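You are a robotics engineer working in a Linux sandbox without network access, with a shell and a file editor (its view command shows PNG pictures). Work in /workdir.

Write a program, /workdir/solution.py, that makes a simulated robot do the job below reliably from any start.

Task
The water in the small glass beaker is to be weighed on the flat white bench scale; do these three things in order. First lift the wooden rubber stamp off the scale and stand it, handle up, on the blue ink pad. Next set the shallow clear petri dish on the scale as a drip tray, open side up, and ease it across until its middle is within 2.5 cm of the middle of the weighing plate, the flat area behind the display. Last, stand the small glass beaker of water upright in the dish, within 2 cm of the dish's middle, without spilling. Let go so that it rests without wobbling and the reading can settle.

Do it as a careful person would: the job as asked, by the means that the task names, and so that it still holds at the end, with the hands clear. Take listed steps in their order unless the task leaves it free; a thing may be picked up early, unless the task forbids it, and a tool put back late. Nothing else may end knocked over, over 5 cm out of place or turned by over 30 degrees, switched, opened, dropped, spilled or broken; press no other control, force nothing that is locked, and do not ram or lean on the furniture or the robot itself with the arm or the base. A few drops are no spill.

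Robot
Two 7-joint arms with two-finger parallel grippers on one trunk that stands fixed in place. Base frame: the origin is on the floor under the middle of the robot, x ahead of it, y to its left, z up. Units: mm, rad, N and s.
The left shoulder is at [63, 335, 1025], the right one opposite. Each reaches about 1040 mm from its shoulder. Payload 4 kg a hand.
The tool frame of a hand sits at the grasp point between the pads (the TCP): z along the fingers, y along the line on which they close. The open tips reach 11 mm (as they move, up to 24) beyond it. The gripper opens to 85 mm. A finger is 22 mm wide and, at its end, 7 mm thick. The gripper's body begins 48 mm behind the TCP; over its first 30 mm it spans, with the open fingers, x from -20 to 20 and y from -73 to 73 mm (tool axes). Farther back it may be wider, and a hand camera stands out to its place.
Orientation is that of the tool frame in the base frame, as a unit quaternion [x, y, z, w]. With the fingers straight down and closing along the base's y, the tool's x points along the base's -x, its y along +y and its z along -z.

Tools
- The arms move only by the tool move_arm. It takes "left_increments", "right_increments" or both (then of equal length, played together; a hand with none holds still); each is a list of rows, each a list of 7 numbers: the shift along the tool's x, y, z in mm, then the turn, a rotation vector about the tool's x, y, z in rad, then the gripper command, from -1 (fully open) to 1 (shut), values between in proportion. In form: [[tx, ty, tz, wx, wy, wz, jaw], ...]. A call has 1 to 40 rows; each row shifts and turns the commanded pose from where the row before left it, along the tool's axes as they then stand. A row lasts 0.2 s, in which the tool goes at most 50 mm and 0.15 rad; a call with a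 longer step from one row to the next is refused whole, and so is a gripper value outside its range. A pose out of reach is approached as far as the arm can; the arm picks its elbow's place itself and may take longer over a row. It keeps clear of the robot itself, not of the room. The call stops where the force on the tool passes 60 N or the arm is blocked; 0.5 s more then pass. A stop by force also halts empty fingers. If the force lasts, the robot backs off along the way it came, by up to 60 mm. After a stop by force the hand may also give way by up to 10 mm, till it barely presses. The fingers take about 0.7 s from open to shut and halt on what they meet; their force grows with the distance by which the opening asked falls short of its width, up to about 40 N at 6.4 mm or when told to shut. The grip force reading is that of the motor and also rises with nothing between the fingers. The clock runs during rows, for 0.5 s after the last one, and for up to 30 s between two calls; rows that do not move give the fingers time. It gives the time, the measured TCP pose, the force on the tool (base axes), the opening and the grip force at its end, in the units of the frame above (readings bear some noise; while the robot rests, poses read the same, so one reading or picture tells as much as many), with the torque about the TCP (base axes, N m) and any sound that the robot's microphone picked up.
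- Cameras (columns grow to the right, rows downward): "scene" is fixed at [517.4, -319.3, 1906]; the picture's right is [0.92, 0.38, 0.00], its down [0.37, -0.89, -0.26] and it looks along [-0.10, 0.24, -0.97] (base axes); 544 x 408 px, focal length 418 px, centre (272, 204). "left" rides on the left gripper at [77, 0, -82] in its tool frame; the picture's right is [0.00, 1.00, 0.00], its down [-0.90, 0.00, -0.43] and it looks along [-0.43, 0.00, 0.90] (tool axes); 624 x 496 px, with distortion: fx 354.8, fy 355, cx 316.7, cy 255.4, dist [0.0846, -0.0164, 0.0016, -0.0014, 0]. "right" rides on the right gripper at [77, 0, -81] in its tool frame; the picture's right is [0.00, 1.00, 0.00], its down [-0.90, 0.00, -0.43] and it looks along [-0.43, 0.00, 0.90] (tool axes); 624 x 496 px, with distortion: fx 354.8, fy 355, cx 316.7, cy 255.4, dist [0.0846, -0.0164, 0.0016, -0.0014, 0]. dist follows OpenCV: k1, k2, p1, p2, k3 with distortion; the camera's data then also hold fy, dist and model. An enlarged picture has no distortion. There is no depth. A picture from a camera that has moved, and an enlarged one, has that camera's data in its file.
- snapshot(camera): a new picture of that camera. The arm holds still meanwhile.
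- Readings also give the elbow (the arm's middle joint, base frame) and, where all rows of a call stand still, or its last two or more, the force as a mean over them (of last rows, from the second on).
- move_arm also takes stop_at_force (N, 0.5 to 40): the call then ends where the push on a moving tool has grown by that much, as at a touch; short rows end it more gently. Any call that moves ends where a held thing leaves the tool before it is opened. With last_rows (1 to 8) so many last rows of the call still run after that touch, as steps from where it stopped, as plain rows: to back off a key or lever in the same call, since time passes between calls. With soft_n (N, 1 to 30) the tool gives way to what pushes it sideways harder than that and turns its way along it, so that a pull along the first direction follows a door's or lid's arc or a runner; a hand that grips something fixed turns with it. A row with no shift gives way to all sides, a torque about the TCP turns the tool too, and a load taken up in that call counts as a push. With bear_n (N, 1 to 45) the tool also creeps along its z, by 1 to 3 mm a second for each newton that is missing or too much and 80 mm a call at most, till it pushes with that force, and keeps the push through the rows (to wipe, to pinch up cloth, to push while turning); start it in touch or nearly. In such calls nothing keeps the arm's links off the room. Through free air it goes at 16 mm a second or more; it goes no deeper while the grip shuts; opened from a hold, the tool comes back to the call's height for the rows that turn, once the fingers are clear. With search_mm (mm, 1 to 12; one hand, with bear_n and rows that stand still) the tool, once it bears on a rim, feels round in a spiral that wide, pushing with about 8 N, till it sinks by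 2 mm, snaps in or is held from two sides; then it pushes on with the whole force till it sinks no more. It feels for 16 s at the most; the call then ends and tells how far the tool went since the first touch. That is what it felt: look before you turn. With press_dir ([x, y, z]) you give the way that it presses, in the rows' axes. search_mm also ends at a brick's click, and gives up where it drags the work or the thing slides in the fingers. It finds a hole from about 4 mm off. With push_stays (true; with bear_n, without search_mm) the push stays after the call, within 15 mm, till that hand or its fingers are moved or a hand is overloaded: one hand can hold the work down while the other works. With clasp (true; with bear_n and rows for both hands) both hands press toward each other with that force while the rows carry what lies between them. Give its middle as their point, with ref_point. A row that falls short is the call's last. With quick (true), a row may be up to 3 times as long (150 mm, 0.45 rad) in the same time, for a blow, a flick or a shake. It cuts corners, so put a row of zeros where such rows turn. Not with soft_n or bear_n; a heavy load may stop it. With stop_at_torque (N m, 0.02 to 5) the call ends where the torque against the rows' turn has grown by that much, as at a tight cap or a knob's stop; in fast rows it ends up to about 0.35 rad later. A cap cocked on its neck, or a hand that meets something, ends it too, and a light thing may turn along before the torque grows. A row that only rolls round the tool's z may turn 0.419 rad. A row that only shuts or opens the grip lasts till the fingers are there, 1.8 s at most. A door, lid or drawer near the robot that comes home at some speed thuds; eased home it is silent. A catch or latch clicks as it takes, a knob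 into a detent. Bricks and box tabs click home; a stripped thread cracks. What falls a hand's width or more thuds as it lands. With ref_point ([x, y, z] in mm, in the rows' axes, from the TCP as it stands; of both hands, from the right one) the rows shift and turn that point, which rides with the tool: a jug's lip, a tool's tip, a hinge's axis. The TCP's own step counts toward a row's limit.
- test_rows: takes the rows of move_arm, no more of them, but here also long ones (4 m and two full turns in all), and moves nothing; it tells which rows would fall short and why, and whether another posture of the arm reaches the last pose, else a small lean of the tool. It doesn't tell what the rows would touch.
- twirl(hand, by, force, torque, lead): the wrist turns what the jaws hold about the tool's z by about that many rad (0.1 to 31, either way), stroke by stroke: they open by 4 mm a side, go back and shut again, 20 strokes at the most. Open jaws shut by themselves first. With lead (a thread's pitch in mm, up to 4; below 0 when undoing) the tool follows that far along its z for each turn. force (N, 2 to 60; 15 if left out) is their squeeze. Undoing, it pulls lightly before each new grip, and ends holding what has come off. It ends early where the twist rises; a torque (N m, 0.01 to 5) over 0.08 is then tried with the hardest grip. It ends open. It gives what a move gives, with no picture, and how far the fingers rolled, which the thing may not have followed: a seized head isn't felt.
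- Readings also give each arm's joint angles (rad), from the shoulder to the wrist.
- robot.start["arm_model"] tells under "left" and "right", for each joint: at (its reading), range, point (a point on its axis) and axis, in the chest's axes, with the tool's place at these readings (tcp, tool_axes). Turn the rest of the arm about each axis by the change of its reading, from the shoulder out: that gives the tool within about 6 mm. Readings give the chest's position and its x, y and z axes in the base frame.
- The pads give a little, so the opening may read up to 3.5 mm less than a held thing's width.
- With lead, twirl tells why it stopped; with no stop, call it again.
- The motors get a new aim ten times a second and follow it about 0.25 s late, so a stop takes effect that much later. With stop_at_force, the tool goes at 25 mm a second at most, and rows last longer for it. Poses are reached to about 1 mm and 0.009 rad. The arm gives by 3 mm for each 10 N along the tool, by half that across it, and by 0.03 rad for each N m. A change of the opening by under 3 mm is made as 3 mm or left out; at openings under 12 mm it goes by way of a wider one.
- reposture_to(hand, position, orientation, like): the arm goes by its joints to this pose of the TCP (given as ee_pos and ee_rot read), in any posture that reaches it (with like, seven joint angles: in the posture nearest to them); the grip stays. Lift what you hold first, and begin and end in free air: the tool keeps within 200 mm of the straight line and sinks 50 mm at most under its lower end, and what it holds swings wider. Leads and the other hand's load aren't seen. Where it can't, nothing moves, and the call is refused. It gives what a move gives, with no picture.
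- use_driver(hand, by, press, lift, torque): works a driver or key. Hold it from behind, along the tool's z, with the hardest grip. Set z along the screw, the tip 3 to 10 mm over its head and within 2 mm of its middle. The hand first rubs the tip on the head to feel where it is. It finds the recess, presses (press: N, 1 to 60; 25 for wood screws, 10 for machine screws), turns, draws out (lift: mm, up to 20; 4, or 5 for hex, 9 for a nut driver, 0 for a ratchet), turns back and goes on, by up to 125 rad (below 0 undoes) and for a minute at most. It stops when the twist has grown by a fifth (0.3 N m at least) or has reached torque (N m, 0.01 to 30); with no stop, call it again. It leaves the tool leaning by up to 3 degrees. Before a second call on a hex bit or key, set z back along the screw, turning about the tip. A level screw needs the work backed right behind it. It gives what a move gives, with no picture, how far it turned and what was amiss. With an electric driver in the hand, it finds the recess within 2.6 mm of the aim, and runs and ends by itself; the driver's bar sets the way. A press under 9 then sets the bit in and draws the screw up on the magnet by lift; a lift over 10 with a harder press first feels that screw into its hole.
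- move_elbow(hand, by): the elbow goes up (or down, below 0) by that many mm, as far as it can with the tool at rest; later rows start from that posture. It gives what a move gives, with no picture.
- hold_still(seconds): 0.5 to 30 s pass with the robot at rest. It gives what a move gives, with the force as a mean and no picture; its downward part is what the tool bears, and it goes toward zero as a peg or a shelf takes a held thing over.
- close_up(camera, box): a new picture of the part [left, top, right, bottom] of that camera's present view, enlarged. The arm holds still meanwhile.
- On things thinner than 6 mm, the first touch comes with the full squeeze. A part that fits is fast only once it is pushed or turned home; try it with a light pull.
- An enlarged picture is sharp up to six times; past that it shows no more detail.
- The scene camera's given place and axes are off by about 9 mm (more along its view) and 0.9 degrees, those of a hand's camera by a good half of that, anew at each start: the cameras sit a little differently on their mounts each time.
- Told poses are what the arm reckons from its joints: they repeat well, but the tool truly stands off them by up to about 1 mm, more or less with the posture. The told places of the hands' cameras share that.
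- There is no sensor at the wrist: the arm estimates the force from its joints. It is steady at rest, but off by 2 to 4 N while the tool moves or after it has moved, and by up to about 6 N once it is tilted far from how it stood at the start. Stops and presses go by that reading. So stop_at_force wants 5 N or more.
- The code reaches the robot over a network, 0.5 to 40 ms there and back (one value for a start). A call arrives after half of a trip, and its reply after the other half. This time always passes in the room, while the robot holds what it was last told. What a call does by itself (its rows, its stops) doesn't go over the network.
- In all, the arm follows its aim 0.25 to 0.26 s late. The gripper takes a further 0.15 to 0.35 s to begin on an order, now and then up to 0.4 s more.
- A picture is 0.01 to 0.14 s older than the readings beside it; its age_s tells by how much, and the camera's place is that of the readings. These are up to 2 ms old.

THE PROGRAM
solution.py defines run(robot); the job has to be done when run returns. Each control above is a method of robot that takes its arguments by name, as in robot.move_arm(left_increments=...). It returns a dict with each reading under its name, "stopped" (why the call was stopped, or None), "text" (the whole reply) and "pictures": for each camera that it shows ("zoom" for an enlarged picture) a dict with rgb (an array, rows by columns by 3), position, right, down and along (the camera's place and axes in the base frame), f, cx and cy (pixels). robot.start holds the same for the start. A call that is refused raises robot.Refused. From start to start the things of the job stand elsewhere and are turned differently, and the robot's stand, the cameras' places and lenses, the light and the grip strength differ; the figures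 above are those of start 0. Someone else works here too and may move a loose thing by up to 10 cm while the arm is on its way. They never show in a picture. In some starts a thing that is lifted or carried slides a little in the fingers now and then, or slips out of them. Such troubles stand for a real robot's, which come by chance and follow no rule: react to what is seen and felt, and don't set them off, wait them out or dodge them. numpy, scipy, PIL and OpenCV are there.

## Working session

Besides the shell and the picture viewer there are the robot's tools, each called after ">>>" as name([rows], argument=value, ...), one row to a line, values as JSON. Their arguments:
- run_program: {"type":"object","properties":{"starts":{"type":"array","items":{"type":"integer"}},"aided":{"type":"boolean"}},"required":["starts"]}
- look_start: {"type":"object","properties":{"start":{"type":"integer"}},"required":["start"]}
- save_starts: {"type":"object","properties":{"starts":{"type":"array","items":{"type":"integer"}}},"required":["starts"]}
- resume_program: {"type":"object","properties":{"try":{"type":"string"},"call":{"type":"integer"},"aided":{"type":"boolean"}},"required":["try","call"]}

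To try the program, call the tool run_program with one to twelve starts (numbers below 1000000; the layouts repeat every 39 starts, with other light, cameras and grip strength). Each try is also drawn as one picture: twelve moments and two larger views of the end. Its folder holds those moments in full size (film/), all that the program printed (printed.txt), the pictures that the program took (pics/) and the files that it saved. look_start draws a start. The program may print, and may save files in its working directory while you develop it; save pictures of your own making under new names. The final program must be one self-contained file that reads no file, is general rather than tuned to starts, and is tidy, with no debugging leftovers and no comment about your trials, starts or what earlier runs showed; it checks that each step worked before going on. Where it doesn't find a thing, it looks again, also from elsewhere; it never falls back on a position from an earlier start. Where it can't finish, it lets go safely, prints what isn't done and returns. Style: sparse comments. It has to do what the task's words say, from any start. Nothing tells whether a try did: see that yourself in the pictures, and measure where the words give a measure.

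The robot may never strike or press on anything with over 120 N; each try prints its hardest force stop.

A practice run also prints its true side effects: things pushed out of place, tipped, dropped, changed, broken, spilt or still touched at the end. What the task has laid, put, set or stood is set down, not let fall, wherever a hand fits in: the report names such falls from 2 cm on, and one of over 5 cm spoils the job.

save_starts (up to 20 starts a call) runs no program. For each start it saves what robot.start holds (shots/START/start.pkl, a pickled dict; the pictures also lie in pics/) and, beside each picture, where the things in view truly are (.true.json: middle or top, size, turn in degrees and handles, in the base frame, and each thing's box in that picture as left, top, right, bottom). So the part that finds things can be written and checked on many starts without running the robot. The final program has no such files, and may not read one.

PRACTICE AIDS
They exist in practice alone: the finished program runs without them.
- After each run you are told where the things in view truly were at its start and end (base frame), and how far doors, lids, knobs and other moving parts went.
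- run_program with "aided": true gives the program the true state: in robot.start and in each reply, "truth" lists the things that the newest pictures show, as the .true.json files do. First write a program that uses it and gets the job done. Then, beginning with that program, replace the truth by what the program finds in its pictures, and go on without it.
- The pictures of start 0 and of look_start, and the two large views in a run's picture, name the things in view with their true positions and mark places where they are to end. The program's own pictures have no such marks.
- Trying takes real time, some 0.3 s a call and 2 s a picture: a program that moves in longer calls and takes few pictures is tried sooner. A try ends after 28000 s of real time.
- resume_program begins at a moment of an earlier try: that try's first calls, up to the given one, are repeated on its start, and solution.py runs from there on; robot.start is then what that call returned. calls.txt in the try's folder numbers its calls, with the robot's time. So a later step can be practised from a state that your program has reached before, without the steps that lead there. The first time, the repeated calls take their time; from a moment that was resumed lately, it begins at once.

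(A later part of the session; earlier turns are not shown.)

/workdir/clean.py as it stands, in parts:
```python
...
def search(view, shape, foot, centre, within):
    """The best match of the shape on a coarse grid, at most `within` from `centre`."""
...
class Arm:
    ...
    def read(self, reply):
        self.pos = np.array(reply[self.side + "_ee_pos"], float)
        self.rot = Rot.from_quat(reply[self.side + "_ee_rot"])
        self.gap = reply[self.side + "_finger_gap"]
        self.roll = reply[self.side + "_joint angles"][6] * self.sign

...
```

>>> run_program(starts=[23,25,27,28,29,30,31,32], aided=true)

```text
start 23: the program ran to its end; ended at 184 s after 104 calls; force stops 0; side effects: none; picture: runs/013_start23/film.png
truly, at the start (base frame, mm): rubber stamp middle [653.0, -27.0, 966.0], turned 84.0 degrees; ink pad middle [512.0, -245.0, 916.0], turned 142.0 degrees; petri dish middle [542.0, 120.0, 917.0], turned -10.0 degrees; bench scale pan top [588.0, -50.0, 928.0], turned -90.0 degrees; small beaker middle [644.0, 119.0, 947.0], turned -84.0 degrees; bench scale tare button middle [484.0, -105.0, 929.0], slid to -0.0 (shut 0.0, open 2.0); sieve lid middle [630.0, 394.0, 972.0], turned -90.0 degrees; bench scale middle [570.0, -50.0, 919.0], turned -90.0 degrees; test sieve middle [630.0, 394.0, 944.0], turned -122.0 degrees; sieve pan middle [630.0, 394.0, 920.0], turned -90.0 degrees
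truly, at the end (base frame, mm): rubber stamp middle [517.0, -248.0, 960.0], turned 136.0 degrees; ink pad middle [512.0, -245.0, 916.0], turned 142.0 degrees; petri dish middle [589.0, -50.0, 935.0], turned -21.0 degrees; bench scale pan top [588.0, -50.0, 928.0], turned -90.0 degrees; small beaker middle [590.0, -47.0, 969.0], turned -100.0 degrees; sieve lid middle [630.0, 394.0, 972.0], turned -90.0 degrees; test sieve middle [630.0, 394.0, 944.0], turned -122.0 degrees; sieve pan middle [630.0, 394.0, 920.0], turned -90.0 degrees; bench scale tare button middle [484.0, -105.0, 929.0], slid to -0.0 (shut 0.0, open 2.0); long wing bolt middle [756.0, -314.0, 965.0], turned 78.0 degrees; long wing bolt middle [756.0, -370.0, 965.0], turned 152.0 degrees; bench scale middle [570.0, -50.0, 919.0], turned -90.0 degrees; long wing bolt middle [755.0, -248.0, 965.0], turned 4.0 degrees; long wing bolt middle [755.0, -187.0, 965.0], turned -70.0 degrees; soil core middle [762.0, -502.0, 939.0], turned -105.0 degrees
truly, parts that move: bench scale tare button slides from 0 (shut) to 2 (open) mm: -0 at the start, -0 to -0 on the way, -0 at the end
110s let fall at 5 [539.6  65.4]
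110s trouble: practice slip @ move_dish/_carry
Done: the stamp stands on the ink pad, and the beaker in the dish on the scale.

start 25: the program ran to its end; ended at 195 s after 112 calls; force stops 0; side effects: none; picture: runs/013_start25/film.png
truly, at the start (base frame, mm): rubber stamp middle [550.0, -100.0, 966.0], turned 62.0 degrees; ink pad middle [612.0, -235.0, 916.0], turned -44.0 degrees; petri dish middle [519.0, 156.0, 917.0], turned -162.0 degrees; bench scale pan top [588.0, -50.0, 928.0], turned -90.0 degrees; small beaker middle [621.0, 136.0, 947.0], turned 179.0 degrees; bench scale middle [570.0, -50.0, 919.0], turned -90.0 degrees; bench scale tare button middle [484.0, -105.0, 929.0], slid to -0.0 (shut 0.0, open 2.0); sieve lid middle [630.0, 394.0, 972.0], turned -90.0 degrees; test sieve middle [630.0, 394.0, 944.0], turned -122.0 degrees; sieve pan middle [630.0, 394.0, 920.0], turned -90.0 degrees
truly, at the end (base frame, mm): rubber stamp middle [612.0, -236.0, 960.0], turned 137.0 degrees; ink pad middle [612.0, -235.0, 916.0], turned -44.0 degrees; petri dish middle [591.0, -52.0, 935.0], turned 180.0 degrees; bench scale pan top [588.0, -50.0, 928.0], turned -90.0 degrees; small beaker middle [593.0, -52.0, 969.0], turned 162.0 degrees; sieve lid middle [630.0, 394.0, 972.0], turned -90.0 degrees; test sieve middle [630.0, 394.0, 944.0], turned -122.0 degrees; bench scale tare button middle [484.0, -105.0, 929.0], slid to -0.0 (shut 0.0, open 2.0); sieve pan middle [630.0, 394.0, 920.0], turned -90.0 degrees; long wing bolt middle [756.0, -314.0, 965.0], turned 78.0 degrees; long wing bolt middle [756.0, -370.0, 965.0], turned 152.0 degrees; bench scale middle [570.0, -50.0, 919.0], turned -90.0 degrees; long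 wing bolt middle [755.0, -247.0, 965.0], turned 4.0 degrees; long wing bolt middle [755.0, -187.0, 965.0], turned -70.0 degrees
truly, parts that move: bench scale tare button slides from 0 (shut) to 2 (open) mm: -0 at the start, -0 to -0 on the way, -0 at the end
122s let fall at 6 [534.4 105.9]
122s trouble: practice slip @ move_dish/_carry
Done: the stamp stands on the ink pad, and the beaker in the dish on the scale.

start 27: the program ran to its end; ended at 180 s after 101 calls; force stops 0; side effects: none; picture: runs/013_start27/film.png
truly, at the start (base frame, mm): rubber stamp middle [524.0, 34.0, 966.0], turned -96.0 degrees; ink pad middle [576.0, -354.0, 916.0], turned -50.0 degrees; petri dish middle [541.0, 201.0, 917.0], turned -7.0 degrees; bench scale pan top [588.0, 50.0, 928.0], turned -90.0 degrees; small beaker middle [641.0, 243.0, 947.0], turned 91.0 degrees; bench scale tare button middle [484.0, -5.0, 929.0], slid to -0.0 (shut 0.0, open 2.0); bench scale middle [570.0, 50.0, 919.0], turned -90.0 degrees; long wing bolt middle [755.0, -87.0, 965.0], turned -70.0 degrees; long wing bolt middle [755.0, -148.0, 965.0], turned 4.0 degrees; long wing bolt middle [756.0, -214.0, 965.0], turned 78.0 degrees; long wing bolt middle [756.0, -270.0, 965.0], turned 152.0 degrees; long wing bolt middle [815.0, -84.0, 965.0], turned -33.0 degrees; long wing bolt middle [815.0, -151.0, 965.0], turned 41.0 degrees; long bolt tray middle [785.0, -180.0, 918.0], turned -90.0 degrees; long wing bolt middle [814.0, -211.0, 965.0], turned 115.0 degrees; sieve lid middle [630.0, 494.0, 972.0], turned -90.0 degrees
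truly, at the end (base frame, mm): rubber stamp middle [577.0, -351.0, 960.0], turned -50.0 degrees; ink pad middle [576.0, -354.0, 916.0], turned -50.0 degrees; petri dish middle [594.0, 50.0, 935.0], turned -12.0 degrees; bench scale pan top [588.0, 50.0, 928.0], turned -90.0 degrees; small beaker middle [596.0, 53.0, 969.0], turned 72.0 degrees; test sieve middle [630.0, 494.0, 944.0], turned -122.0 degrees; sieve pan middle [630.0, 494.0, 920.0], turned -90.0 degrees; long wing bolt middle [756.0, -270.0, 965.0], turned 152.0 degrees; bench scale middle [570.0, 50.0, 919.0], turned -90.0 degrees; bench scale tare button middle [484.0, -5.0, 929.0], slid to -0.0 (shut 0.0, open 2.0); long wing bolt middle [756.0, -214.0, 965.0], turned 78.0 degrees; soil core middle [762.0, -402.0, 939.0], turned -105.0 degrees; soil core middle [762.0, -480.0, 939.0], turned -98.0 degrees; long wing bolt middle [755.0, -148.0, 965.0], turned 4.0 degrees
truly, parts that move: bench scale tare button slides from 0 (shut) to 2 (open) mm: -0 at the start, -0 to -0 on the way, -0 at the end
108s trouble: the thing slipped out of the fingers @ move_dish/_carry/follow
Done: the stamp stands on the ink pad, and the beaker in the dish on the scale.

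start 28: the program ran to its end; ended at 194 s after 110 calls; force stops 0; side effects: none; picture: runs/013_start28/film.png
truly, at the start (base frame, mm): rubber stamp middle [603.0, 5.0, 966.0], turned -160.0 degrees; ink pad middle [580.0, -457.0, 916.0], turned -40.0 degrees; petri dish middle [580.0, 170.0, 917.0], turned -132.0 degrees; bench scale pan top [638.0, -50.0, 928.0], turned -90.0 degrees; small beaker middle [697.0, 130.0, 947.0], turned 130.0 degrees; bench scale tare button middle [534.0, -105.0, 929.0], slid to -0.0 (shut 0.0, open 2.0); bench scale middle [620.0, -50.0, 919.0], turned -90.0 degrees; sieve lid middle [680.0, 394.0, 972.0], turned -90.0 degrees; test sieve middle [680.0, 394.0, 944.0], turned -122.0 degrees; sieve pan middle [680.0, 394.0, 920.0], turned -90.0 degrees
truly, at the end (base frame, mm): rubber stamp middle [582.0, -456.0, 960.0], turned 140.0 degrees; ink pad middle [580.0, -457.0, 916.0], turned -40.0 degrees; petri dish middle [637.0, -47.0, 935.0], turned -139.0 degrees; bench scale pan top [638.0, -50.0, 928.0], turned -90.0 degrees; small beaker middle [638.0, -44.0, 969.0], turned 113.0 degrees; sieve lid middle [680.0, 394.0, 972.0], turned -90.0 degrees; bench scale tare button middle [534.0, -105.0, 929.0], slid to -0.0 (shut 0.0, open 2.0); test sieve middle [680.0, 394.0, 944.0], turned -122.0 degrees; sieve pan middle [680.0, 394.0, 920.0], turned -90.0 degrees; bench scale middle [620.0, -50.0, 919.0], turned -90.0 degrees; long wing bolt middle [806.0, -314.0, 965.0], turned 78.0 degrees; long wing bolt middle [806.0, -370.0, 965.0], turned 152.0 degrees
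truly, parts that move: bench scale tare button slides from 0 (shut) to 2 (open) mm: -0 at the start, -0 to -0 on the way, -0 at the end
114s let fall at 12 [638.4  15.8]
114s trouble: practice slip @ move_dish/_carry
Done: the stamp stands on the ink pad, and the beaker in the dish on the scale.

start 29: the program ran to its end; ended at 188 s after 111 calls; force stops 0; side effects: none; picture: runs/013_start29/film.png
truly, at the start (base frame, mm): rubber stamp middle [632.0, -11.0, 966.0], turned 59.0 degrees; ink pad middle [583.0, -396.0, 916.0], turned 166.0 degrees; petri dish middle [505.0, 213.0, 917.0], turned 132.0 degrees; bench scale pan top [588.0, 0.0, 928.0], turned -90.0 degrees; small beaker middle [667.0, 154.0, 947.0], turned -6.0 degrees; bench scale tare button middle [484.0, -55.0, 929.0], slid to -0.0 (shut 0.0, open 2.0); bench scale middle [570.0, 0.0, 919.0], turned -90.0 degrees; long wing bolt middle [755.0, -137.0, 965.0], turned -70.0 degrees; long wing bolt middle [755.0, -198.0, 965.0], turned 4.0 degrees; long wing bolt middle [756.0, -264.0, 965.0], turned 78.0 degrees; long wing bolt middle [756.0, -320.0, 965.0], turned 152.0 degrees; long wing bolt middle [815.0, -134.0, 965.0], turned -33.0 degrees; long wing bolt middle [815.0, -201.0, 965.0], turned 41.0 degrees; long bolt tray middle [785.0, -230.0, 918.0], turned -90.0 degrees; long wing bolt middle [814.0, -261.0, 965.0], turned 115.0 degrees; long wing bolt middle [814.0, -322.0, 965.0], turned -171.0 degrees
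truly, at the end (base frame, mm): rubber stamp middle [583.0, -396.0, 960.0], turned -18.0 degrees; ink pad middle [583.0, -396.0, 916.0], turned 166.0 degrees; petri dish middle [588.0, 1.0, 935.0], turned 125.0 degrees; bench scale pan top [588.0, 0.0, 928.0], turned -90.0 degrees; small beaker middle [588.0, 2.0, 969.0], turned -19.0 degrees; sieve lid middle [630.0, 444.0, 972.0], turned -90.0 degrees; test sieve middle [630.0, 444.0, 944.0], turned -122.0 degrees; sieve pan middle [630.0, 444.0, 920.0], turned -90.0 degrees; bench scale tare button middle [484.0, -55.0, 929.0], slid to -0.0 (shut 0.0, open 2.0); long wing bolt middle [756.0, -320.0, 965.0], turned 152.0 degrees; long wing bolt middle [756.0, -264.0, 965.0], turned 78.0 degrees; long wing bolt middle [755.0, -198.0, 965.0], turned 4.0 degrees; soil core middle [762.0, -452.0, 939.0], turned -105.0 degrees; bench scale middle [570.0, 0.0, 919.0], turned -90.0 degrees; long wing bolt middle [755.0, -137.0, 965.0], turned -70.0 degrees; long wing bolt middle [814.0, -322.0, 965.0], turned -171.0 degrees
truly, parts that move: bench scale tare button slides from 0 (shut) to 2 (open) mm: -0 at the start, -0 to -0 on the way, -0 at the end
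119s let fall at 12 [597.   56.1]
119s trouble: practice slip @ move_dish/_carry
Done: the stamp stands on the ink pad, and the beaker in the dish on the scale.

start 30: the program ran to its end; ended at 248 s after 151 calls; force stops 0; side effects: none; picture: runs/013_start30/film.png
truly, at the start (base frame, mm): rubber stamp middle [670.0, 62.0, 966.0], turned -21.0 degrees; ink pad middle [537.0, -232.0, 916.0], turned 38.0 degrees; petri dish middle [569.0, 219.0, 917.0], turned 139.0 degrees; bench scale pan top [638.0, 0.0, 928.0], turned -90.0 degrees; small beaker middle [685.0, 222.0, 947.0], turned -60.0 degrees; bench scale tare button middle [534.0, -55.0, 929.0], slid to -0.0 (shut 0.0, open 2.0); bench scale middle [620.0, 0.0, 919.0], turned -90.0 degrees; sieve lid middle [680.0, 444.0, 972.0], turned -90.0 degrees; test sieve middle [680.0, 444.0, 944.0], turned -122.0 degrees; sieve pan middle [680.0, 444.0, 920.0], turned -90.0 degrees
truly, at the end (base frame, mm): rubber stamp middle [537.0, -233.0, 960.0], turned 39.0 degrees; ink pad middle [537.0, -232.0, 916.0], turned 38.0 degrees; petri dish middle [643.0, -1.0, 935.0], turned 108.0 degrees; bench scale pan top [638.0, 0.0, 928.0], turned -90.0 degrees; small beaker middle [644.0, 0.0, 969.0], turned -80.0 degrees; sieve lid middle [680.0, 444.0, 972.0], turned -90.0 degrees; test sieve middle [680.0, 444.0, 944.0], turned -122.0 degrees; sieve pan middle [680.0, 444.0, 920.0], turned -90.0 degrees; bench scale tare button middle [534.0, -55.0, 929.0], slid to -0.0 (shut 0.0, open 2.0); long wing bolt middle [806.0, -320.0, 965.0], turned 152.0 degrees; long wing bolt middle [806.0, -264.0, 965.0], turned 78.0 degrees
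truly, parts that move: bench scale tare button slides from 0 (shut) to 2 (open) mm: -0 at the start, -0 to -0 on the way, -0 at the end
122s trouble: the thing slipped out of the fingers @ move_dish/_carry/follow
147s trouble: the thing slipped out of the fingers @ move_dish/_carry/carry/follow
173s trouble: the thing slipped out of the fingers @ move_dish/_carry/carry/follow
Done: the stamp stands on the ink pad, and the beaker in the dish on the scale.

start 31: the program ran to its end; ended at 116 s after 58 calls; force stops 0; side effects: none; picture: runs/013_start31/film.png
truly, at the start (base frame, mm): rubber stamp middle [645.0, -24.0, 966.0], turned 66.0 degrees; ink pad middle [596.0, -389.0, 916.0], turned -116.0 degrees; petri dish middle [554.0, 177.0, 917.0], turned -57.0 degrees; bench scale pan top [638.0, -50.0, 928.0], turned -90.0 degrees; small beaker middle [692.0, 119.0, 947.0], turned 129.0 degrees; bench scale tare button middle [534.0, -105.0, 929.0], slid to -0.0 (shut 0.0, open 2.0); bench scale middle [620.0, -50.0, 919.0], turned -90.0 degrees
truly, at the end (base frame, mm): rubber stamp middle [597.0, -387.0, 960.0], turned 65.0 degrees; ink pad middle [596.0, -389.0, 916.0], turned -116.0 degrees; petri dish middle [607.0, 87.0, 917.0], turned -63.0 degrees; bench scale pan top [638.0, -50.0, 928.0], turned -90.0 degrees; small beaker middle [692.0, 119.0, 947.0], turned 129.0 degrees; bench scale tare button middle [534.0, -105.0, 929.0], slid to -0.0 (shut 0.0, open 2.0); test sieve middle [680.0, 394.0, 944.0], turned -122.0 degrees; sieve pan middle [680.0, 394.0, 920.0], turned -90.0 degrees; bench scale middle [620.0, -50.0, 919.0], turned -90.0 degrees; long wing bolt middle [806.0, -314.0, 965.0], turned 78.0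 degrees; long wing bolt middle [806.0, -370.0, 965.0], turned 152.0 degrees
truly, parts that move: bench scale tare button slides from 0 (shut) to 2 (open) mm: -0 at the start, -0 to -0 on the way, -0 at the end
108s trouble: the thing slipped out of the fingers @ move_dish/_carry/follow
109s trouble: the left hand did not get there: stopped in row 1 (left hand): the held thing left the tool; the commanded pose is now the measured one @ let_go/back_out/follow
Not done (the left hand did not get there: stopped in row 1 (left hand): the held thing left the tool; the commanded pose is now the measured one): the dish is not set in the middle of the scale; the beaker is not stood in the dish.

start 32: the program ran to its end; ended at 181 s after 100 calls; force stops 0; side effects: none; picture: runs/013_start32/film.png
truly, at the start (base frame, mm): rubber stamp middle [691.0, 68.0, 966.0], turned 157.0 degrees; ink pad middle [588.0, -310.0, 916.0], turned 129.0 degrees; petri dish middle [554.0, 223.0, 917.0], turned 114.0 degrees; bench scale pan top [638.0, 50.0, 928.0], turned -90.0 degrees; small beaker middle [676.0, 183.0, 947.0], turned -169.0 degrees; bench scale tare button middle [534.0, -5.0, 929.0], slid to -0.0 (shut 0.0, open 2.0); bench scale middle [620.0, 50.0, 919.0], turned -90.0 degrees; long wing bolt middle [805.0, -148.0, 965.0], turned 4.0 degrees; long wing bolt middle [806.0, -214.0, 965.0], turned 78.0 degrees; long wing bolt middle [805.0, -87.0, 965.0], turned -70.0 degrees; long wing bolt middle [806.0, -270.0, 965.0], turned 152.0 degrees
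truly, at the end (base frame, mm): rubber stamp middle [590.0, -309.0, 960.0], turned 132.0 degrees; ink pad middle [588.0, -310.0, 916.0], turned 129.0 degrees; petri dish middle [639.0, 49.0, 935.0], turned 92.0 degrees; bench scale pan top [638.0, 50.0, 928.0], turned -90.0 degrees; small beaker middle [641.0, 51.0, 969.0], turned -136.0 degrees; sieve lid middle [680.0, 494.0, 972.0], turned -90.0 degrees; test sieve middle [680.0, 494.0, 944.0], turned -122.0 degrees; sieve pan middle [680.0, 494.0, 920.0], turned -90.0 degrees; bench scale tare button middle [534.0, -5.0, 929.0], slid to -0.0 (shut 0.0, open 2.0); bench scale middle [620.0, 50.0, 919.0], turned -90.0 degrees
truly, parts that move: bench scale tare button slides from 0 (shut) to 2 (open) mm: -0 at the start, -0 to -0 on the way, -0 at the end
112s let fall at 12 [623.3  96.7]
112s trouble: practice slip @ move_dish/_carry
Done: the stamp stands on the ink pad, and the beaker in the dish on the scale.
```

```bash
cd /workdir && f(){ echo == $1; cut -c1-190 runs/013_start$1/log.txt | awk -v a=$2 -v b=$3 '$1>a && $1<b' | grep -v "look_down/g\|  pic" | sed 's/_move_stamp\///; s/stopped in row.*force.*/TOUCH/'; }; f 30 100 200; f 31 92 112; f 27 95 112
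```

```text
== 30
100.1 #45 l move_dish/close_in/go/follow [572.9, 262.3, 960.3] F [-1.0, -0.5, 0.4] gap 27.9  
100.1 #46       > dish [585.0, 274.0, 917.0] 140.0 0
100.1 #46     match dish [585.8 274. ] yaw 0 foot 910 score 0.97 err [0.8 0. ] ok
102.2 #47 l move_dish/close_in/locate/look_down/back_out/go/follow [557.3, 266.2, 1040.6] F [-0.8, -2.7, -2.3] gap 27.9  
105.2 #50     match dish [586.6 275.7] yaw 0 foot 910 score 0.94 err [1.6 1.7] ok
105.2 #51     plan dish [578.4 234.4 939.3] [ -6.5 -11. ] goal [654.5  26.5] turn [  0.    0.  -23.7] -25
107.5 #52 l move_dish/close_in/grip [525.3, 273.8, 1100.2] F [0.9, -0.2, -3.5] gap 27.9  
108.9 #53 l move_dish/close_in/go/follow [557.1, 236.4, 1050.2] F [-0.4, -0.1, -2.1] gap 27.9  
108.9 #54     match dish [585.6 275.5] yaw 0 foot 910 score 0.96 err [0.6 1.5] ok
110.9 #55 l move_dish/close_in/go/follow [573.4, 233.9, 959.5] F [-0.3, 0.0, -1.1] gap 27.9  
110.9 #56     match dish [585.5 274.2] yaw 0 foot 910 score 0.96 err [0.5 0.2] ok
111.7 #57 l move_dish/close_in/go/follow [573.2, 232.7, 959.8] F [-0.3, 1.0, -1.8] gap 27.9  
111.7 #58     match dish [585.7 274.1] yaw 0 foot 910 score 0.96 err [0.7 0.1] ok
112.6 #59 l move_dish/go/follow [577.8, 231.8, 958.0] F [-1.7, -0.2, -1.6] gap 27.9  
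116.3 #60 l move_dish/lower/go/follow [577.7, 232.2, 938.8] F [-0.6, -0.9, -0.1] gap 27.9 TOUCH
117.0 #61 l move_dish/go/follow [577.4, 232.2, 939.8] F [-0.2, -1.1, -1.6] gap 27.9  
118.7 #62 l move_dish/take/grip [577.4, 232.2, 939.9] F [-0.2, -1.4, -1.5] gap 5.6  
120.1 #63 l move_dish/_carry/go/follow [577.3, 232.2, 955.0] F [-0.7, -0.7, -3.2] gap 5.6  
122.3 #64 l move_dish/_carry/follow [577.5, 114.8, 961.3] F [-0.7, -0.3, -1.9] gap 0.0 stopped in row 9 (left hand): the held thing left the tool; the commanded p 
122.3 #64 !! trouble: the thing slipped out of the fingers @ move_dish/_carry/follow
124.3 #65 l let_go/back_out/go/follow [562.8, 119.5, 1040.4] F [0.1, 1.8, -3.5] gap 0.0  
127.8 #68       > dish [585.0, 204.0, 917.0] 135.0 0
127.8 #68     match scale [621.1  -0.3] yaw -0 foot 910 score 0.92 err [ 1.1 -0.3] ok
127.8 #68     match dish [686.5  42.4] yaw 0 foot 928 score 0.26 err [ 101.5 -161.6] NO
131.2 #70     match dish [585.6 206.8] yaw 0 foot 910 score 0.92 err [0.6 2.8] ok
131.2 #71     plan dish [592.3 248.4 939.3] [-13.8 -11. ] goal [654.2  25.6] turn [  0.    0.  -16.4] 0
133.2 #72 l move_dish/close_in/grip [525.5, 274.1, 1100.0] F [0.8, -2.2, -3.3] gap 28.3  
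134.6 #73 l move_dish/close_in/go/follow [571.0, 252.9, 1049.6] F [-0.8, -0.4, -1.2] gap 28.3  
134.6 #74     match dish [585.6 205.9] yaw 0 foot 910 score 0.94 err [0.6 1.9] ok
136.6 #75 l move_dish/close_in/go/follow [588.0, 248.7, 959.9] F [-0.5, -1.2, 0.0] gap 28.3  
136.6 #76     match dish [586.1 206.1] yaw 0 foot 910 score 0.95 err [1.1 2.1] ok
137.5 #77 l move_dish/close_in/go/follow [588.6, 249.2, 960.0] F [-0.9, -1.2, -1.0] gap 28.3  
137.5 #78     match dish [586.1 206.4] yaw 0 foot 910 score 0.95 err [1.1 2.4] ok
138.3 #79 l move_dish/go/follow [592.6, 248.1, 957.2] F [-1.4, -0.4, -1.2] gap 28.3  
142.0 #80 l move_dish/lower/go/follow [592.5, 248.4, 938.6] F [-1.4, 0.0, 0.4] gap 28.3 TOUCH
142.7 #81 l move_dish/go/follow [592.7, 248.4, 939.6] F [-0.4, -0.1, -0.7] gap 28.3  
144.2 #82 l move_dish/take/grip [592.7, 248.5, 939.6] F [-0.4, -0.1, -0.7] gap 6.0  
145.6 #83 l move_dish/_carry/carry/go/follow [592.2, 248.2, 954.9] F [-1.5, 0.2, -3.0] gap 6.0  
147.2 #84 l move_dish/_carry/carry/follow [613.5, 199.1, 959.4] F [-0.3, -0.4, -1.4] gap 0.0 stopped in row 7 (left hand): the held thing left the tool; the commanded p 
147.2 #84 !! trouble: the thing slipped out of the fingers @ move_dish/_carry/carry/follow
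149.2 #85 l let_go/back_out/go/follow [599.3, 203.9, 1040.4] F [0.3, -0.5, -1.7] gap 0.0  
153.5 #88       > dish [591.0, 194.0, 917.0] 133.0 0
153.5 #88     match scale [621.6  -0.2] yaw -0 foot 910 score 0.92 err [ 1.6 -0.2] ok
153.5 #88     match dish [687.   41.9] yaw 0 foot 928 score 0.27 err [  96.  -152.1] NO
156.0 #90     match dish [592.3 193. ] yaw 0 foot 910 score 0.89 err [ 1.3 -1. ] ok
156.0 #91     plan dish [599.9 234.4 939.3] [-15. -11.] goal [654.7  25.7] turn [  0.    0.  -15.2] 0
158.2 #92 l move_dish/close_in/grip [536.0, 160.2, 1099.4] F [0.5, 0.0, -1.5] gap 28.3  
159.6 #93 l move_dish/close_in/go/follow [579.3, 240.4, 1049.3] F [-0.4, -2.0, 0.1] gap 28.3  
159.6 #94     match dish [592.2 195.4] yaw 0 foot 910 score 0.93 err [1.2 1.4] ok
161.7 #95 l move_dish/close_in/go/follow [596.7, 238.2, 959.4] F [-0.7, -1.4, 0.3] gap 28.3  
161.7 #96     match dish [593.5 194.5] yaw 0 foot 910 score 0.95 err [2.5 0.5] ok
162.6 #97 l move_dish/close_in/go/follow [597.6, 236.8, 959.8] F [-1.0, -0.6, -0.5] gap 28.3  
162.6 #98     match dish [594.  195.2] yaw 0 foot 910 score 0.94 err [3.  1.2] ok
163.4 #99 l move_dish/go/follow [602.2, 236.5, 956.2] F [-1.7, -1.0, -1.6] gap 28.3  
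166.9 #100 l move_dish/lower/go/follow [601.5, 236.6, 938.7] F [-1.4, -0.3, 1.1] gap 28.3 TOUCH
167.6 #101 l move_dish/go/follow [602.4, 237.4, 939.6] F [-1.5, -0.6, -0.9] gap 28.3  
169.2 #102 l move_dish/take/grip [601.5, 236.5, 939.7] F [-1.1, -0.6, -0.6] gap 6.0  
170.5 #103 l move_dish/_carry/carry/go/follow [602.4, 236.1, 954.9] F [-1.6, -0.6, -3.5] gap 6.0  
173.1 #104 l move_dish/_carry/carry/follow [654.3, 110.7, 973.1] F [-0.8, -1.4, -1.1] gap 0.0 stopped in row 11 (left hand): the held thing left the tool; the commanded  
173.1 #104 !! trouble: the thing slipped out of the fingers @ move_dish/_carry/carry/follow
174.8 #105 l let_go/back_out/go/follow [643.2, 116.2, 1040.1] F [-0.2, -1.1, -3.7] gap 0.0  
178.7 #108       > dish [625.0, 109.0, 928.0] 128.0 16
178.7 #108     match scale [621.4  -0.2] yaw 0 foot 910 score 0.90 err [ 1.4 -0.2] ok
178.7 #108     match dish [627.5 110.3] yaw 0 foot 910 score 0.93 err [2.5 1.3] ok
178.7 #109     plan dish [627.3 152.5 939.3] [ -4.5 -11. ] goal [654.5  25.7] turn [  0.    0.  -25.7] 0
181.3 #110 l move_dish/close_in/grip [561.5, -0.2, 1100.2] F [0.2, -0.5, -2.1] gap 28.3  
183.2 #111 l move_dish/close_in/go/follow [606.1, 154.5, 1050.2] F [0.3, -2.0, -0.8] gap 28.3  
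183.2 #112     match dish [624.8 107.3] yaw 0 foot 910 score 0.85 err [-0.2 -1.7] ok
185.3 #113 l move_dish/close_in/go/follow [620.8, 149.3, 959.4] F [-0.1, -0.5, -1.0] gap 28.3  
185.3 #114     match dish [625.  108.4] yaw 0 foot 910 score 0.78 err [-0.  -0.6] ok
186.2 #115 l move_dish/close_in/go/follow [621.0, 150.9, 959.7] F [-0.3, -1.3, -1.4] gap 28.3  
186.2 #116     match dish [625.6 108. ] yaw 0 foot 910 score 0.77 err [ 0.6 -1. ] ok
187.1 #117 l move_dish/go/follow [625.8, 149.8, 956.7] F [-1.3, -1.7, 0.3] gap 28.3  
190.2 #118 l move_dish/lower/go/follow [625.9, 149.9, 943.6] F [-0.8, -0.6, 1.2] gap 28.3 TOUCH
190.9 #119 l move_dish/lower/go/follow [625.7, 149.9, 945.7] F [-0.2, -1.0, -0.9] gap 28.3  
192.5 #120 l move_dish/lower/go/follow [626.0, 149.9, 943.6] F [-0.7, 0.0, 0.5] gap 28.3 TOUCH
193.2 #121 l move_dish/go/follow [625.9, 149.7, 944.5] F [-0.2, 0.0, -0.2] gap 28.3  
194.8 #122 l move_dish/take/grip [625.9, 149.9, 944.7] F [-0.5, 0.3, 0.4] gap 3.6  
197.1 #123 l move_dish/_carry/carry/go/follow [625.5, 150.0, 977.3] F [0.6, 0.0, -2.9] gap 3.2  
199.2 #124 l move_dish/_carry/carry/follow [672.0, 63.0, 977.8] F [-0.1, 0.5, -3.1] gap 2.9  
== 31
92.7 #42 l move_dish/close_in/grip [399.4, 339.8, 1144.3] F [1.5, 4.1, -0.7] gap 28.1  
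95.8 #43 l move_dish/close_in/go/follow [546.0, 223.9, 1048.6] F [-0.8, 0.5, -0.4] gap 28.1  
95.8 #44     match dish [558.1 177.2] yaw 0 foot 910 score 0.88 err [4.1 0.2] ok
97.8 #45 l move_dish/close_in/go/follow [562.6, 218.2, 958.6] F [-0.1, 1.1, 1.6] gap 28.1  
97.8 #46     match dish [556.8 175.5] yaw 0 foot 910 score 0.93 err [ 2.8 -1.5] ok
98.6 #47 l move_dish/close_in/go/follow [561.6, 217.2, 959.2] F [-0.2, 2.3, 0.5] gap 28.1  
98.6 #48     match dish [556.9 176.4] yaw 0 foot 910 score 0.90 err [ 2.9 -0.6] ok
99.4 #49 l move_dish/go/follow [565.2, 216.5, 955.7] F [-0.7, 4.6, 0.1] gap 28.1  
102.5 #50 l move_dish/lower/go/follow [565.5, 217.0, 939.3] F [0.3, 1.0, 3.4] gap 28.1 TOUCH
103.2 #51 l move_dish/go/follow [565.5, 217.1, 940.4] F [0.0, 0.7, 2.4] gap 28.1  
104.5 #52 l move_dish/take/grip [565.5, 217.1, 940.4] F [0.1, 0.6, 2.5] gap 5.5  
105.8 #53 l move_dish/_carry/go/follow [564.9, 217.1, 955.3] F [0.0, 0.8, -1.9] gap 5.5  
108.3 #54 l move_dish/_carry/follow [617.5, 121.3, 973.4] F [-2.6, 3.7, -0.4] gap 0.0  
108.3 #54 !! trouble: the thing slipped out of the fingers @ move_dish/_carry/follow
108.9 #55 l let_go/back_out/go/follow [616.5, 122.2, 976.4] F [-0.2, 1.9, -1.2] gap 0.0 stopped in row 1 (left hand): the held thing left the tool; the commanded p 
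108.9 #55 !! trouble: the left hand did not get there: stopped in row 1 (left hand): the held thing left the tool; the commanded pose is now the measured one @ let_go/back_out/follow
110.4 #56 l let_go/back_out/go/follow [605.3, 127.9, 1040.8] F [0.8, 1.2, -0.5] gap 0.0  
== 27
96.4 #45 l move_dish/close_in/go/follow [546.1, 244.6, 960.5] F [-0.3, 1.0, 1.3] gap 28.5  
96.4 #46     match dish [542.1 201.4] yaw 0 foot 910 score 0.93 err [1.1 0.4] ok
97.3 #47 l move_dish/close_in/go/follow [546.9, 243.9, 960.7] F [-1.1, 1.6, 0.4] gap 28.5  
97.3 #48     match dish [542.4 201.2] yaw 0 foot 910 score 0.93 err [1.4 0.2] ok
98.1 #49 l move_dish/go/follow [550.9, 242.9, 957.3] F [-0.8, 2.5, 0.5] gap 28.5  
101.7 #50 l move_dish/lower/go/follow [551.4, 243.1, 939.0] F [-0.9, 0.9, 1.3] gap 28.5 TOUCH
102.4 #51 l move_dish/go/follow [550.4, 243.5, 940.2] F [-0.8, 1.3, -0.2] gap 28.5  
104.2 #52 l move_dish/take/grip [550.9, 243.0, 940.1] F [-0.9, 0.7, 0.1] gap 4.4  
106.1 #53 l move_dish/_carry/go/follow [551.2, 242.6, 964.5] F [0.9, 1.2, -1.0] gap 4.4  
107.5 #54 l move_dish/_carry/follow [579.3, 192.7, 973.4] F [-0.9, 1.5, 0.4] gap 0.0 stopped in row 5 (left hand): the held thing left the tool; the commanded p 
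107.5 #54 !! trouble: the thing slipped out of the fingers @ move_dish/_carry/follow
109.3 #55 l let_go/back_out/go/follow [567.4, 197.1, 1040.2] F [-1.0, 1.7, 0.2] gap 0.0  
```

```bash
cd /workdir && grep -h "move_dish/take/grip\|move_dish.*take" runs/00[89]*/log.txt runs/010*/log.txt runs/013*/log.txt | awk '{print $NF}' | tr '\n' ' '; echo; d=$(ls -d runs/010* | head -1); sed -n '/def plan_dish/,/def dish_is_set/p' $d/solution.py; sed -n '/def carry/,/def let_go/p' $d/solution.py;  sed -n '/def follow/,/def lower/p' $d/solution.py; grep -A7 "move_dish/take/grip" $d/log.txt | cut -c1-170
```

```text
5.7 4.5 5.6 4.3 6.0 5.6 3.6 5.2 6.0 5.2 4.0 5.2 4.8 4.4 5.0 3.6 5.1 3.6 6.0 5.9 4.3 4.3 5.9 5.5 4.4 5.2 4.9 4.9 6.1 6.1 5.6 6.0 6.0 3.6 5.5 6.0 6.0 
    def plan_dish(self, dish):
        arm = self.use_arm_for(dish.xy)
        final = arm.heading(self.pan())
        grasps = []
        for aside in np.arange(-1.2, 1.3, 0.3):
            for side in (1, -1):
                for tilt in (11, 18):
                    heading = arm.heading(dish.xy) + aside
                    rim = dish.xy + side * 42 * unit(heading + np.pi / 2) - 18 * np.sin(np.radians(tilt)) * unit(heading)
                    cost = 4 * abs(aside) + (side != arm.sign) + (tilt - 11)
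                    grasps.append((cost, at(rim, dish.foot + 29.3), lean(heading, tilt)))
        beside = self.pan() + EASE * arm.sign * unit(final + np.pi / 2)
        return self.plan(dish, grasps, beside, lambda rot: [(0, wrap(final - rot.as_euler("ZYX")[0]))], 28)

    def move_dish(self):
        dish, pos, turn, bend = self.close_in(DISH, self.plan_dish, 28, 21)
        arm = self.arm
        arm.go(at(pos, arm.aim[2] - 3))
        arm.lower(pos[2], pos[2] - 8)
        arm.go(arm.aim + (0, 0, 1.2))
        arm.take(*GRIPS[DISH])
        self.release_gap = 14
        across = -arm.sign * unit(arm.heading(self.pan()) + np.pi / 2)
        self.things[DISH] = dish
        self.carry(dish, self.pan() - EASE * across, turn, bend, 20)
        self.set_down(self.things[SCALE].top)
        self.things[DISH] = Find(DISH, self.pan(), 0, self.things[SCALE].top, 1)
        arm.go(arm.aim + (0, 0, 1))
        arm.grip(14)
        arm.go(arm.aim + at((EASE + 4.5) * across, 0), pace=4)
        arm.go(arm.aim - at(4.5 * across, 0))
        arm.back_out()

    def dish_is_set(self, within=14):
    def carry(self, thing, goal, turn, bend, pace):
        arm = self.arm
        self.hang = arm.aim[2] - thing.foot
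        path, _ = self.route(thing, arm.aim, arm.facing, goal, turn, bend)
        arm.go(path[0], pace=6)
        arm.go(path[1:], spin(turn) * arm.facing, pace)

    def set_down(self, foot):
        self.arm.lower(foot + self.hang, BENCH + self.hang - 8)
        self.arm.held = 0.0

    def let_go(self):
82.9 #50 l move_dish/take/grip [519.5, 260.7, 940.1] F [-1.3, -1.3, -0.5] gap 5.2  
84.2 #51 l move_dish/carry/go [519.1, 260.7, 955.5] F [-1.5, -2.5, -0.7] gap 5.2  
88.1 #52 l move_dish/carry/go [621.7, 62.9, 972.7] F [-0.2, -0.8, -0.4] gap 5.2  
91.8 #53 l move_dish/set_down/lower/go [621.6, 63.2, 958.1] F [-0.6, -2.3, 0.2] gap 5.2 stopped in row 16 (left hand): the force on the tool changed by as much as  
92.5 #54 l move_dish/go [621.6, 63.0, 958.7] F [-0.4, -2.7, -0.5] gap 5.2  
93.8 #55 l move_dish/grip [621.6, 63.0, 958.9] F [-0.3, -2.5, -0.1] gap 14.0  
96.9 #56 l move_dish/go [603.0, 33.6, 958.7] F [0.0, -1.2, -0.8] gap 14.0  
97.6 #57 l move_dish/go [604.8, 37.7, 958.5] F [-0.5, -2.9, 0.2] gap 14.0  
```

```bash
cd /workdir && for d in runs/008* runs/009* runs/010* runs/013*; do echo -n "${d:5} "; grep -A3 "move_dish.*take" $d/log.txt | grep -o "gap [0-9.]*" | tr '\n' ' '; echo; done; cat runs/013_start30/printed.txt | head; ls runs/013_start30/film
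```

```text
008_start1 gap 5.7 gap 5.7 gap 5.7 gap 5.7 
009_start0 gap 4.5 gap 4.5 gap 4.5 gap 4.5 
009_start10 gap 5.6 gap 5.6 gap 5.6 gap 5.6 
009_start2 gap 4.3 gap 4.3 gap 4.3 gap 4.3 
009_start21 gap 6.0 gap 6.0 gap 6.0 gap 6.0 
009_start3 gap 5.6 gap 5.6 gap 5.6 gap 5.6 
009_start38 gap 3.6 gap 3.6 gap 3.6 gap 3.6 
009_start7 gap 5.2 gap 5.2 gap 5.2 gap 5.2 
009_start9 gap 6.0 gap 6.0 gap 6.0 gap 6.0 
010_start11 gap 5.2 gap 5.2 gap 5.2 gap 5.2 
010_start12 gap 4.0 gap 4.0 gap 3.2 gap 3.2 
010_start13 gap 5.2 gap 5.2 gap 5.2 gap 5.2 
010_start14 gap 4.8 gap 4.8 gap 4.5 gap 4.5 
010_start15 
010_start16 gap 4.4 gap 4.4 gap 4.4 gap 4.4 
010_start17 gap 5.0 gap 5.0 gap 5.0 gap 5.0 
010_start18 gap 3.6 gap 3.6 gap 3.6 gap 3.6 
010_start19 gap 5.1 gap 5.1 gap 5.1 gap 4.8 
010_start20 gap 3.6 gap 3.6 gap 3.2 gap 3.2 
010_start21 gap 6.0 gap 6.0 gap 5.5 gap 5.5 
010_start8 gap 5.9 gap 5.9 gap 5.9 gap 5.9 
013_start23 gap 4.3 gap 4.3 gap 4.3 gap 17.9 gap 4.3 gap 3.9 gap 3.9 gap 3.9 
013_start25 gap 5.9 gap 5.9 gap 5.9 gap 20.0 gap 5.5 gap 5.5 gap 5.5 gap 5.5 
013_start27 gap 4.4 gap 4.4 gap 0.0 gap 5.2 gap 4.8 gap 4.8 gap 4.8 
013_start28 gap 4.9 gap 4.9 gap 4.1 gap 18.1 gap 4.9 gap 4.9 gap 4.9 gap 4.9 
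013_start29 gap 6.1 gap 6.1 gap 5.5 gap 19.9 gap 6.1 gap 5.5 gap 5.5 gap 5.5 
013_start30 gap 5.6 gap 5.6 gap 0.0 gap 6.0 gap 6.0 gap 0.0 gap 6.0 gap 6.0 gap 0.0 gap 3.6 gap 3.2 gap 2.9 gap 2.9 
013_start31 gap 5.5 gap 5.5 gap 0.0 
013_start32 gap 6.0 gap 6.0 gap 6.0 gap 20.0 gap 6.0 gap 6.0 gap 6.0 gap 6.0 
122s trouble: the thing slipped out of the fingers @ move_dish/_carry/follow
147s trouble: the thing slipped out of the fingers @ move_dish/_carry/carry/follow
173s trouble: the thing slipped out of the fingers @ move_dish/_carry/carry/follow
Done: the stamp stands on the ink pad, and the beaker in the dish on the scale.
00_0s.png
01_28s.png
02_41s.png
03_70s.png
04_88s.png
05_102s.png
06_124s.png
07_138s.png
08_167s.png
09_197s.png
10_219s.png
11_248s.png
```

```bash
cd /workdir && cat > slides.py <<'E'
import sys,glob,re
for d in sorted(sum([glob.glob(f'runs/{a}_*') for a in sys.argv[1:]],[]),key=lambda x:(x[5:8],int(x.split('start')[1]))):
    o=d[5:].ljust(12);z0=None;kind=None
    L=open(d+'/log.txt').read().split('\n')
    for i,l in enumerate(L):
        m=re.search(r' [lr] (\S+) \[(.*?)\] F .* gap (\S+)',l)
        if not m: continue
        z=float(m.group(2).split(',')[2]);w=m.group(1);g=float(m.group(3))
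        if w.endswith('take/grip'): z0=z;g0=g;kind=re.search('move_(\w+)',w).group(1);zl=None
        elif z0 and 'set_down' in w: zl=z;gl=g
        elif z0 and ('let_go' in w or w.endswith('move_dish/go/follow') or w.endswith('move_dish/go')):
            o+=f" | {kind} {g0:.1f}"+(f">{gl:.1f} dz {zl-z0-dict(stamp=-6,dish=18,beaker=22)[kind]:+.1f}" if zl else " LOST");z0=None
    print(o)
E
python slides.py 008 009 010 013
```

```text
008_start1   | stamp 28.9>28.9 dz +0.1 | dish 5.7>5.7 dz -0.1 | beaker 54.3>54.3 dz +0.0
009_start0   | stamp 28.5>28.5 dz +0.0 | dish 4.5>4.5 dz +0.1 | beaker 53.1>53.1 dz +0.1
009_start2   | stamp 28.9>28.9 dz +0.2 | dish 4.3>4.3 dz -0.3 | beaker 54.3>54.3 dz +0.1
009_start3   | stamp 28.4>28.4 dz +3.8 | dish 5.6>5.6 dz +0.0 | beaker 54.0>55.6 dz +7.5
009_start7   | stamp 28.4>28.4 dz -0.2 | dish 5.2>5.2 dz +0.1 | beaker 54.0>53.6 dz -0.1
009_start9   | stamp 29.2>29.2 dz +0.1 | dish 6.0>6.0 dz -0.2 | beaker 54.4>54.1 dz +0.3
009_start10  | stamp 29.2>29.2 dz +0.2 | dish 5.6>5.6 dz +0.1 | beaker 55.6>55.6 dz +0.2
009_start21  | stamp 28.3>28.8 dz -2.7 | dish 6.0>6.0 dz -0.3 | beaker 54.4>54.4 dz -0.1
009_start38  | stamp 28.8>28.8 dz +0.1 | dish 3.6>3.6 dz +0.2 | beaker 53.6>53.6 dz +0.4
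010_start8   | stamp 29.0>29.0 dz -0.2 | dish 5.9>5.9 dz +0.2 | beaker 53.5>53.5 dz +0.1
010_start11  | stamp 29.6>29.6 dz +0.1 | dish 5.2>5.2 dz +0.0 | beaker 53.6>53.2 dz +0.0
010_start12  | stamp 29.6>29.6 dz +0.1 | dish 4.0>3.2 dz +0.9 | beaker 53.1>53.1 dz +0.1
010_start13  | stamp 29.3>29.3 dz +0.0 | dish 5.2>5.2 dz +0.0 | beaker 53.9>53.9 dz +0.0
010_start14  | stamp 28.3>29.1 dz +0.1 | dish 4.8>4.5 dz -0.2 | beaker 54.0>54.0 dz -0.1
010_start15  | stamp 29.3 LOST
010_start16  | stamp 29.3>29.3 dz -0.1 | dish 4.4>4.4 dz +0.2 | beaker 53.7>53.2 dz +0.1
010_start17  | stamp 29.2>29.2 dz +0.1 | dish 5.0>5.0 dz +0.2 | beaker 53.6>53.6 dz +0.1
010_start18  | stamp 28.8>28.8 dz +0.3 | dish 3.6>3.6 dz -0.1 | beaker 53.6>53.2 dz -0.3
010_start19  | stamp 29.1>29.1 dz +0.1 | dish 5.1>4.8 dz -0.2 | beaker 53.6>53.1 dz +0.1
010_start20  | stamp 29.1>29.1 dz -0.3 | dish 3.6>3.2 dz +1.1 | beaker 54.8>57.2 dz +8.9
010_start21  | stamp 29.2>29.2 dz +0.2 | dish 6.0>5.5 dz -0.2 | beaker 54.4>54.0 dz +0.1
013_start23  | stamp 28.9>28.5 dz +5.7 | dish 4.3 LOST | dish 4.3>3.9 dz -2.8 | beaker 53.4>53.4 dz +0.3
013_start25  | stamp 29.3>29.3 dz +0.2 | dish 5.9 LOST | dish 5.5>5.5 dz -0.2 | beaker 53.9>53.9 dz +0.0
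013_start27  | stamp 28.5>28.5 dz +0.0 | dish 4.4 LOST | dish 5.2>4.8 dz +0.1 | beaker 54.8>54.8 dz +0.1
013_start28  | stamp 28.9>28.9 dz +0.4 | dish 4.9 LOST | dish 4.9>4.9 dz -18.0 | beaker 55.1>54.8 dz +0.4
013_start29  | stamp 28.3>28.9 dz -0.5 | dish 6.1 LOST | dish 6.1>5.5 dz -18.1 | beaker 52.1>50.7 dz +2.8
013_start30  | stamp 29.2>29.2 dz +0.0 | dish 5.6 LOST | dish 6.0 LOST | dish 6.0 LOST | dish 3.6>2.9 dz +0.5 | beaker 54.9>54.3 dz +0.0
013_start31  | stamp 29.2>28.8 dz -0.2 | dish 5.5 LOST
013_start32  | stamp 29.1>29.1 dz +0.0 | dish 6.0 LOST | dish 6.0>6.0 dz -18.0 | beaker 53.6>53.6 dz -0.1/workdir/slides.py:9: SyntaxWarning: invalid escape sequence '\w'
  if w.endswith('take/grip'): z0=z;g0=g;kind=re.search('move_(\w+)',w).group(1);zl=None
```

```bash
cd /workdir && sed -n 58,66p runs/013_start30/calls.txt; cat > solution.py <<'E'
import numpy as np
from scipy.spatial.transform import Rotation as Rot
def run(robot):
    R=Rot.from_quat(robot.start['left_ee_rot'])
    def show(tag,r):
        s=robot.snapshot(camera='left')
        t=[t for t in s['truth'] if t['name']=='petri dish'][0]
        print(tag,r['time'],r['left_ee_pos'],r['left_finger_gap'],r['left_grip_force'],t['centre'],t['tilt'],t.get('size'),r['stopped'])
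    def mv(d,n,tag):
        r=robot.move_arm(left_increments=[list(R.inv().apply(d)/n)+[0,0,0,1]]*n);show(tag,r)
    show('start',robot.start)
    mv([0,0,15],4,'lift')
    for i in range(3): show('hold',robot.hold_still(seconds=3))
    for i in range(3):
        mv([0,-60,0],5,'out'); mv([0,60,0],5,'back')
E
```

```text
58 111.8 s snapshot
59 112.6 s move_arm
60 116.3 s move_arm
61 117.0 s move_arm
62 118.7 s move_arm
63 120.1 s move_arm
64 122.3 s move_arm
65 124.3 s move_arm
66 126.2 s move_arm
```

>>> resume_program(try="013_start30", call=62, aided=true)

```text
start 30: the program ran to its end; ended at 139 s after 21 calls; force stops 0; side effects: none; picture: runs/014_start30/film.png
truly, at the start (base frame, mm): rubber stamp middle [670.0, 62.0, 966.0], turned -21.0 degrees; ink pad middle [537.0, -232.0, 916.0], turned 38.0 degrees; petri dish middle [569.0, 219.0, 917.0], turned 139.0 degrees; bench scale pan top [638.0, 0.0, 928.0], turned -90.0 degrees; small beaker middle [685.0, 222.0, 947.0], turned -60.0 degrees; bench scale tare button middle [534.0, -55.0, 929.0], slid to -0.0 (shut 0.0, open 2.0); bench scale middle [620.0, 0.0, 919.0], turned -90.0 degrees; sieve lid middle [680.0, 444.0, 972.0], turned -90.0 degrees; test sieve middle [680.0, 444.0, 944.0], turned -122.0 degrees; sieve pan middle [680.0, 444.0, 920.0], turned -90.0 degrees
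truly, at the end (base frame, mm): rubber stamp middle [537.0, -233.0, 960.0], turned 39.0 degrees; ink pad middle [537.0, -232.0, 916.0], turned 38.0 degrees; petri dish middle [584.0, 212.0, 917.0], turned 139.0 degrees; bench scale pan top [638.0, 0.0, 928.0], turned -90.0 degrees; small beaker middle [685.0, 222.0, 947.0], turned -60.0 degrees; bench scale middle [620.0, 0.0, 919.0], turned -90.0 degrees; bench scale tare button middle [534.0, -55.0, 929.0], slid to -0.0 (shut 0.0, open 2.0); sieve lid middle [680.0, 444.0, 972.0], turned -90.0 degrees; test sieve middle [680.0, 444.0, 944.0], turned -122.0 degrees; sieve pan middle [680.0, 444.0, 920.0], turned -90.0 degrees; long wing bolt middle [805.0, -137.0, 965.0], turned -70.0 degrees; wide extractor middle [981.0, 175.0, 1009.0], turned -90.0 degrees; long wing bolt middle [865.0, -134.0, 965.0], turned -33.0 degrees; large extractor lid middle [975.0, 175.0, 1145.0], turned -90.0 degrees; long wing bolt middle [805.0, -198.0, 965.0], turned 4.0 degrees; long wing bolt middle [806.0, -320.0, 965.0], turned 152.0 degrees
truly, parts that move: bench scale tare button slides from 0 (shut) to 2 (open) mm: -0 at the start, -0 to -0 on the way, -0 at the end
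start 118.7 [577.5, 232.4, 939.9] 5.6 30.6 [586.0, 272.0, 917.0] 1 [88.0, 88.0, 14.0] None
lift 120.1 [577.5, 232.2, 955.2] 5.6 30.9 [586.0, 272.0, 933.0] 1 [88.0, 88.0, 14.0] None
hold 123.7 [577.5, 232.1, 954.7] 5.6 30.9 [586.0, 272.0, 933.0] 1 [88.0, 88.0, 14.0] None
hold 127.3 [577.5, 232.1, 954.7] 5.6 30.6 [586.0, 272.0, 933.0] 1 [88.0, 88.0, 14.0] None
hold 130.9 [577.5, 232.1, 954.7] 5.6 30.8 [586.0, 272.0, 933.0] 1 [88.0, 88.0, 14.0] None
out 132.5 [576.7, 172.5, 954.5] 0.0 1.3 [584.0, 212.0, 917.0] 0 [88.0, 88.0, 14.0] None
back 133.1 [577.7, 179.6, 955.1] 0.0 25.3 [584.0, 212.0, 917.0] 0 [88.0, 88.0, 14.0] stopped in row 1 (left hand): the held thing left the tool; the commanded pose is now the measured one
out 134.6 [577.8, 120.4, 954.8] 0.0 25.3 [584.0, 212.0, 917.0] 0 [88.0, 88.0, 14.0] None
back 136.2 [577.3, 179.6, 954.6] 0.0 25.4 [584.0, 212.0, 917.0] 0 [88.0, 88.0, 14.0] None
out 137.8 [577.4, 119.8, 955.2] 0.0 25.5 [584.0, 212.0, 917.0] 0 [88.0, 88.0, 14.0] None
back 139.4 [577.3, 179.5, 955.0] 0.0 25.5 [584.0, 212.0, 917.0] 0 [88.0, 88.0, 14.0] None
```

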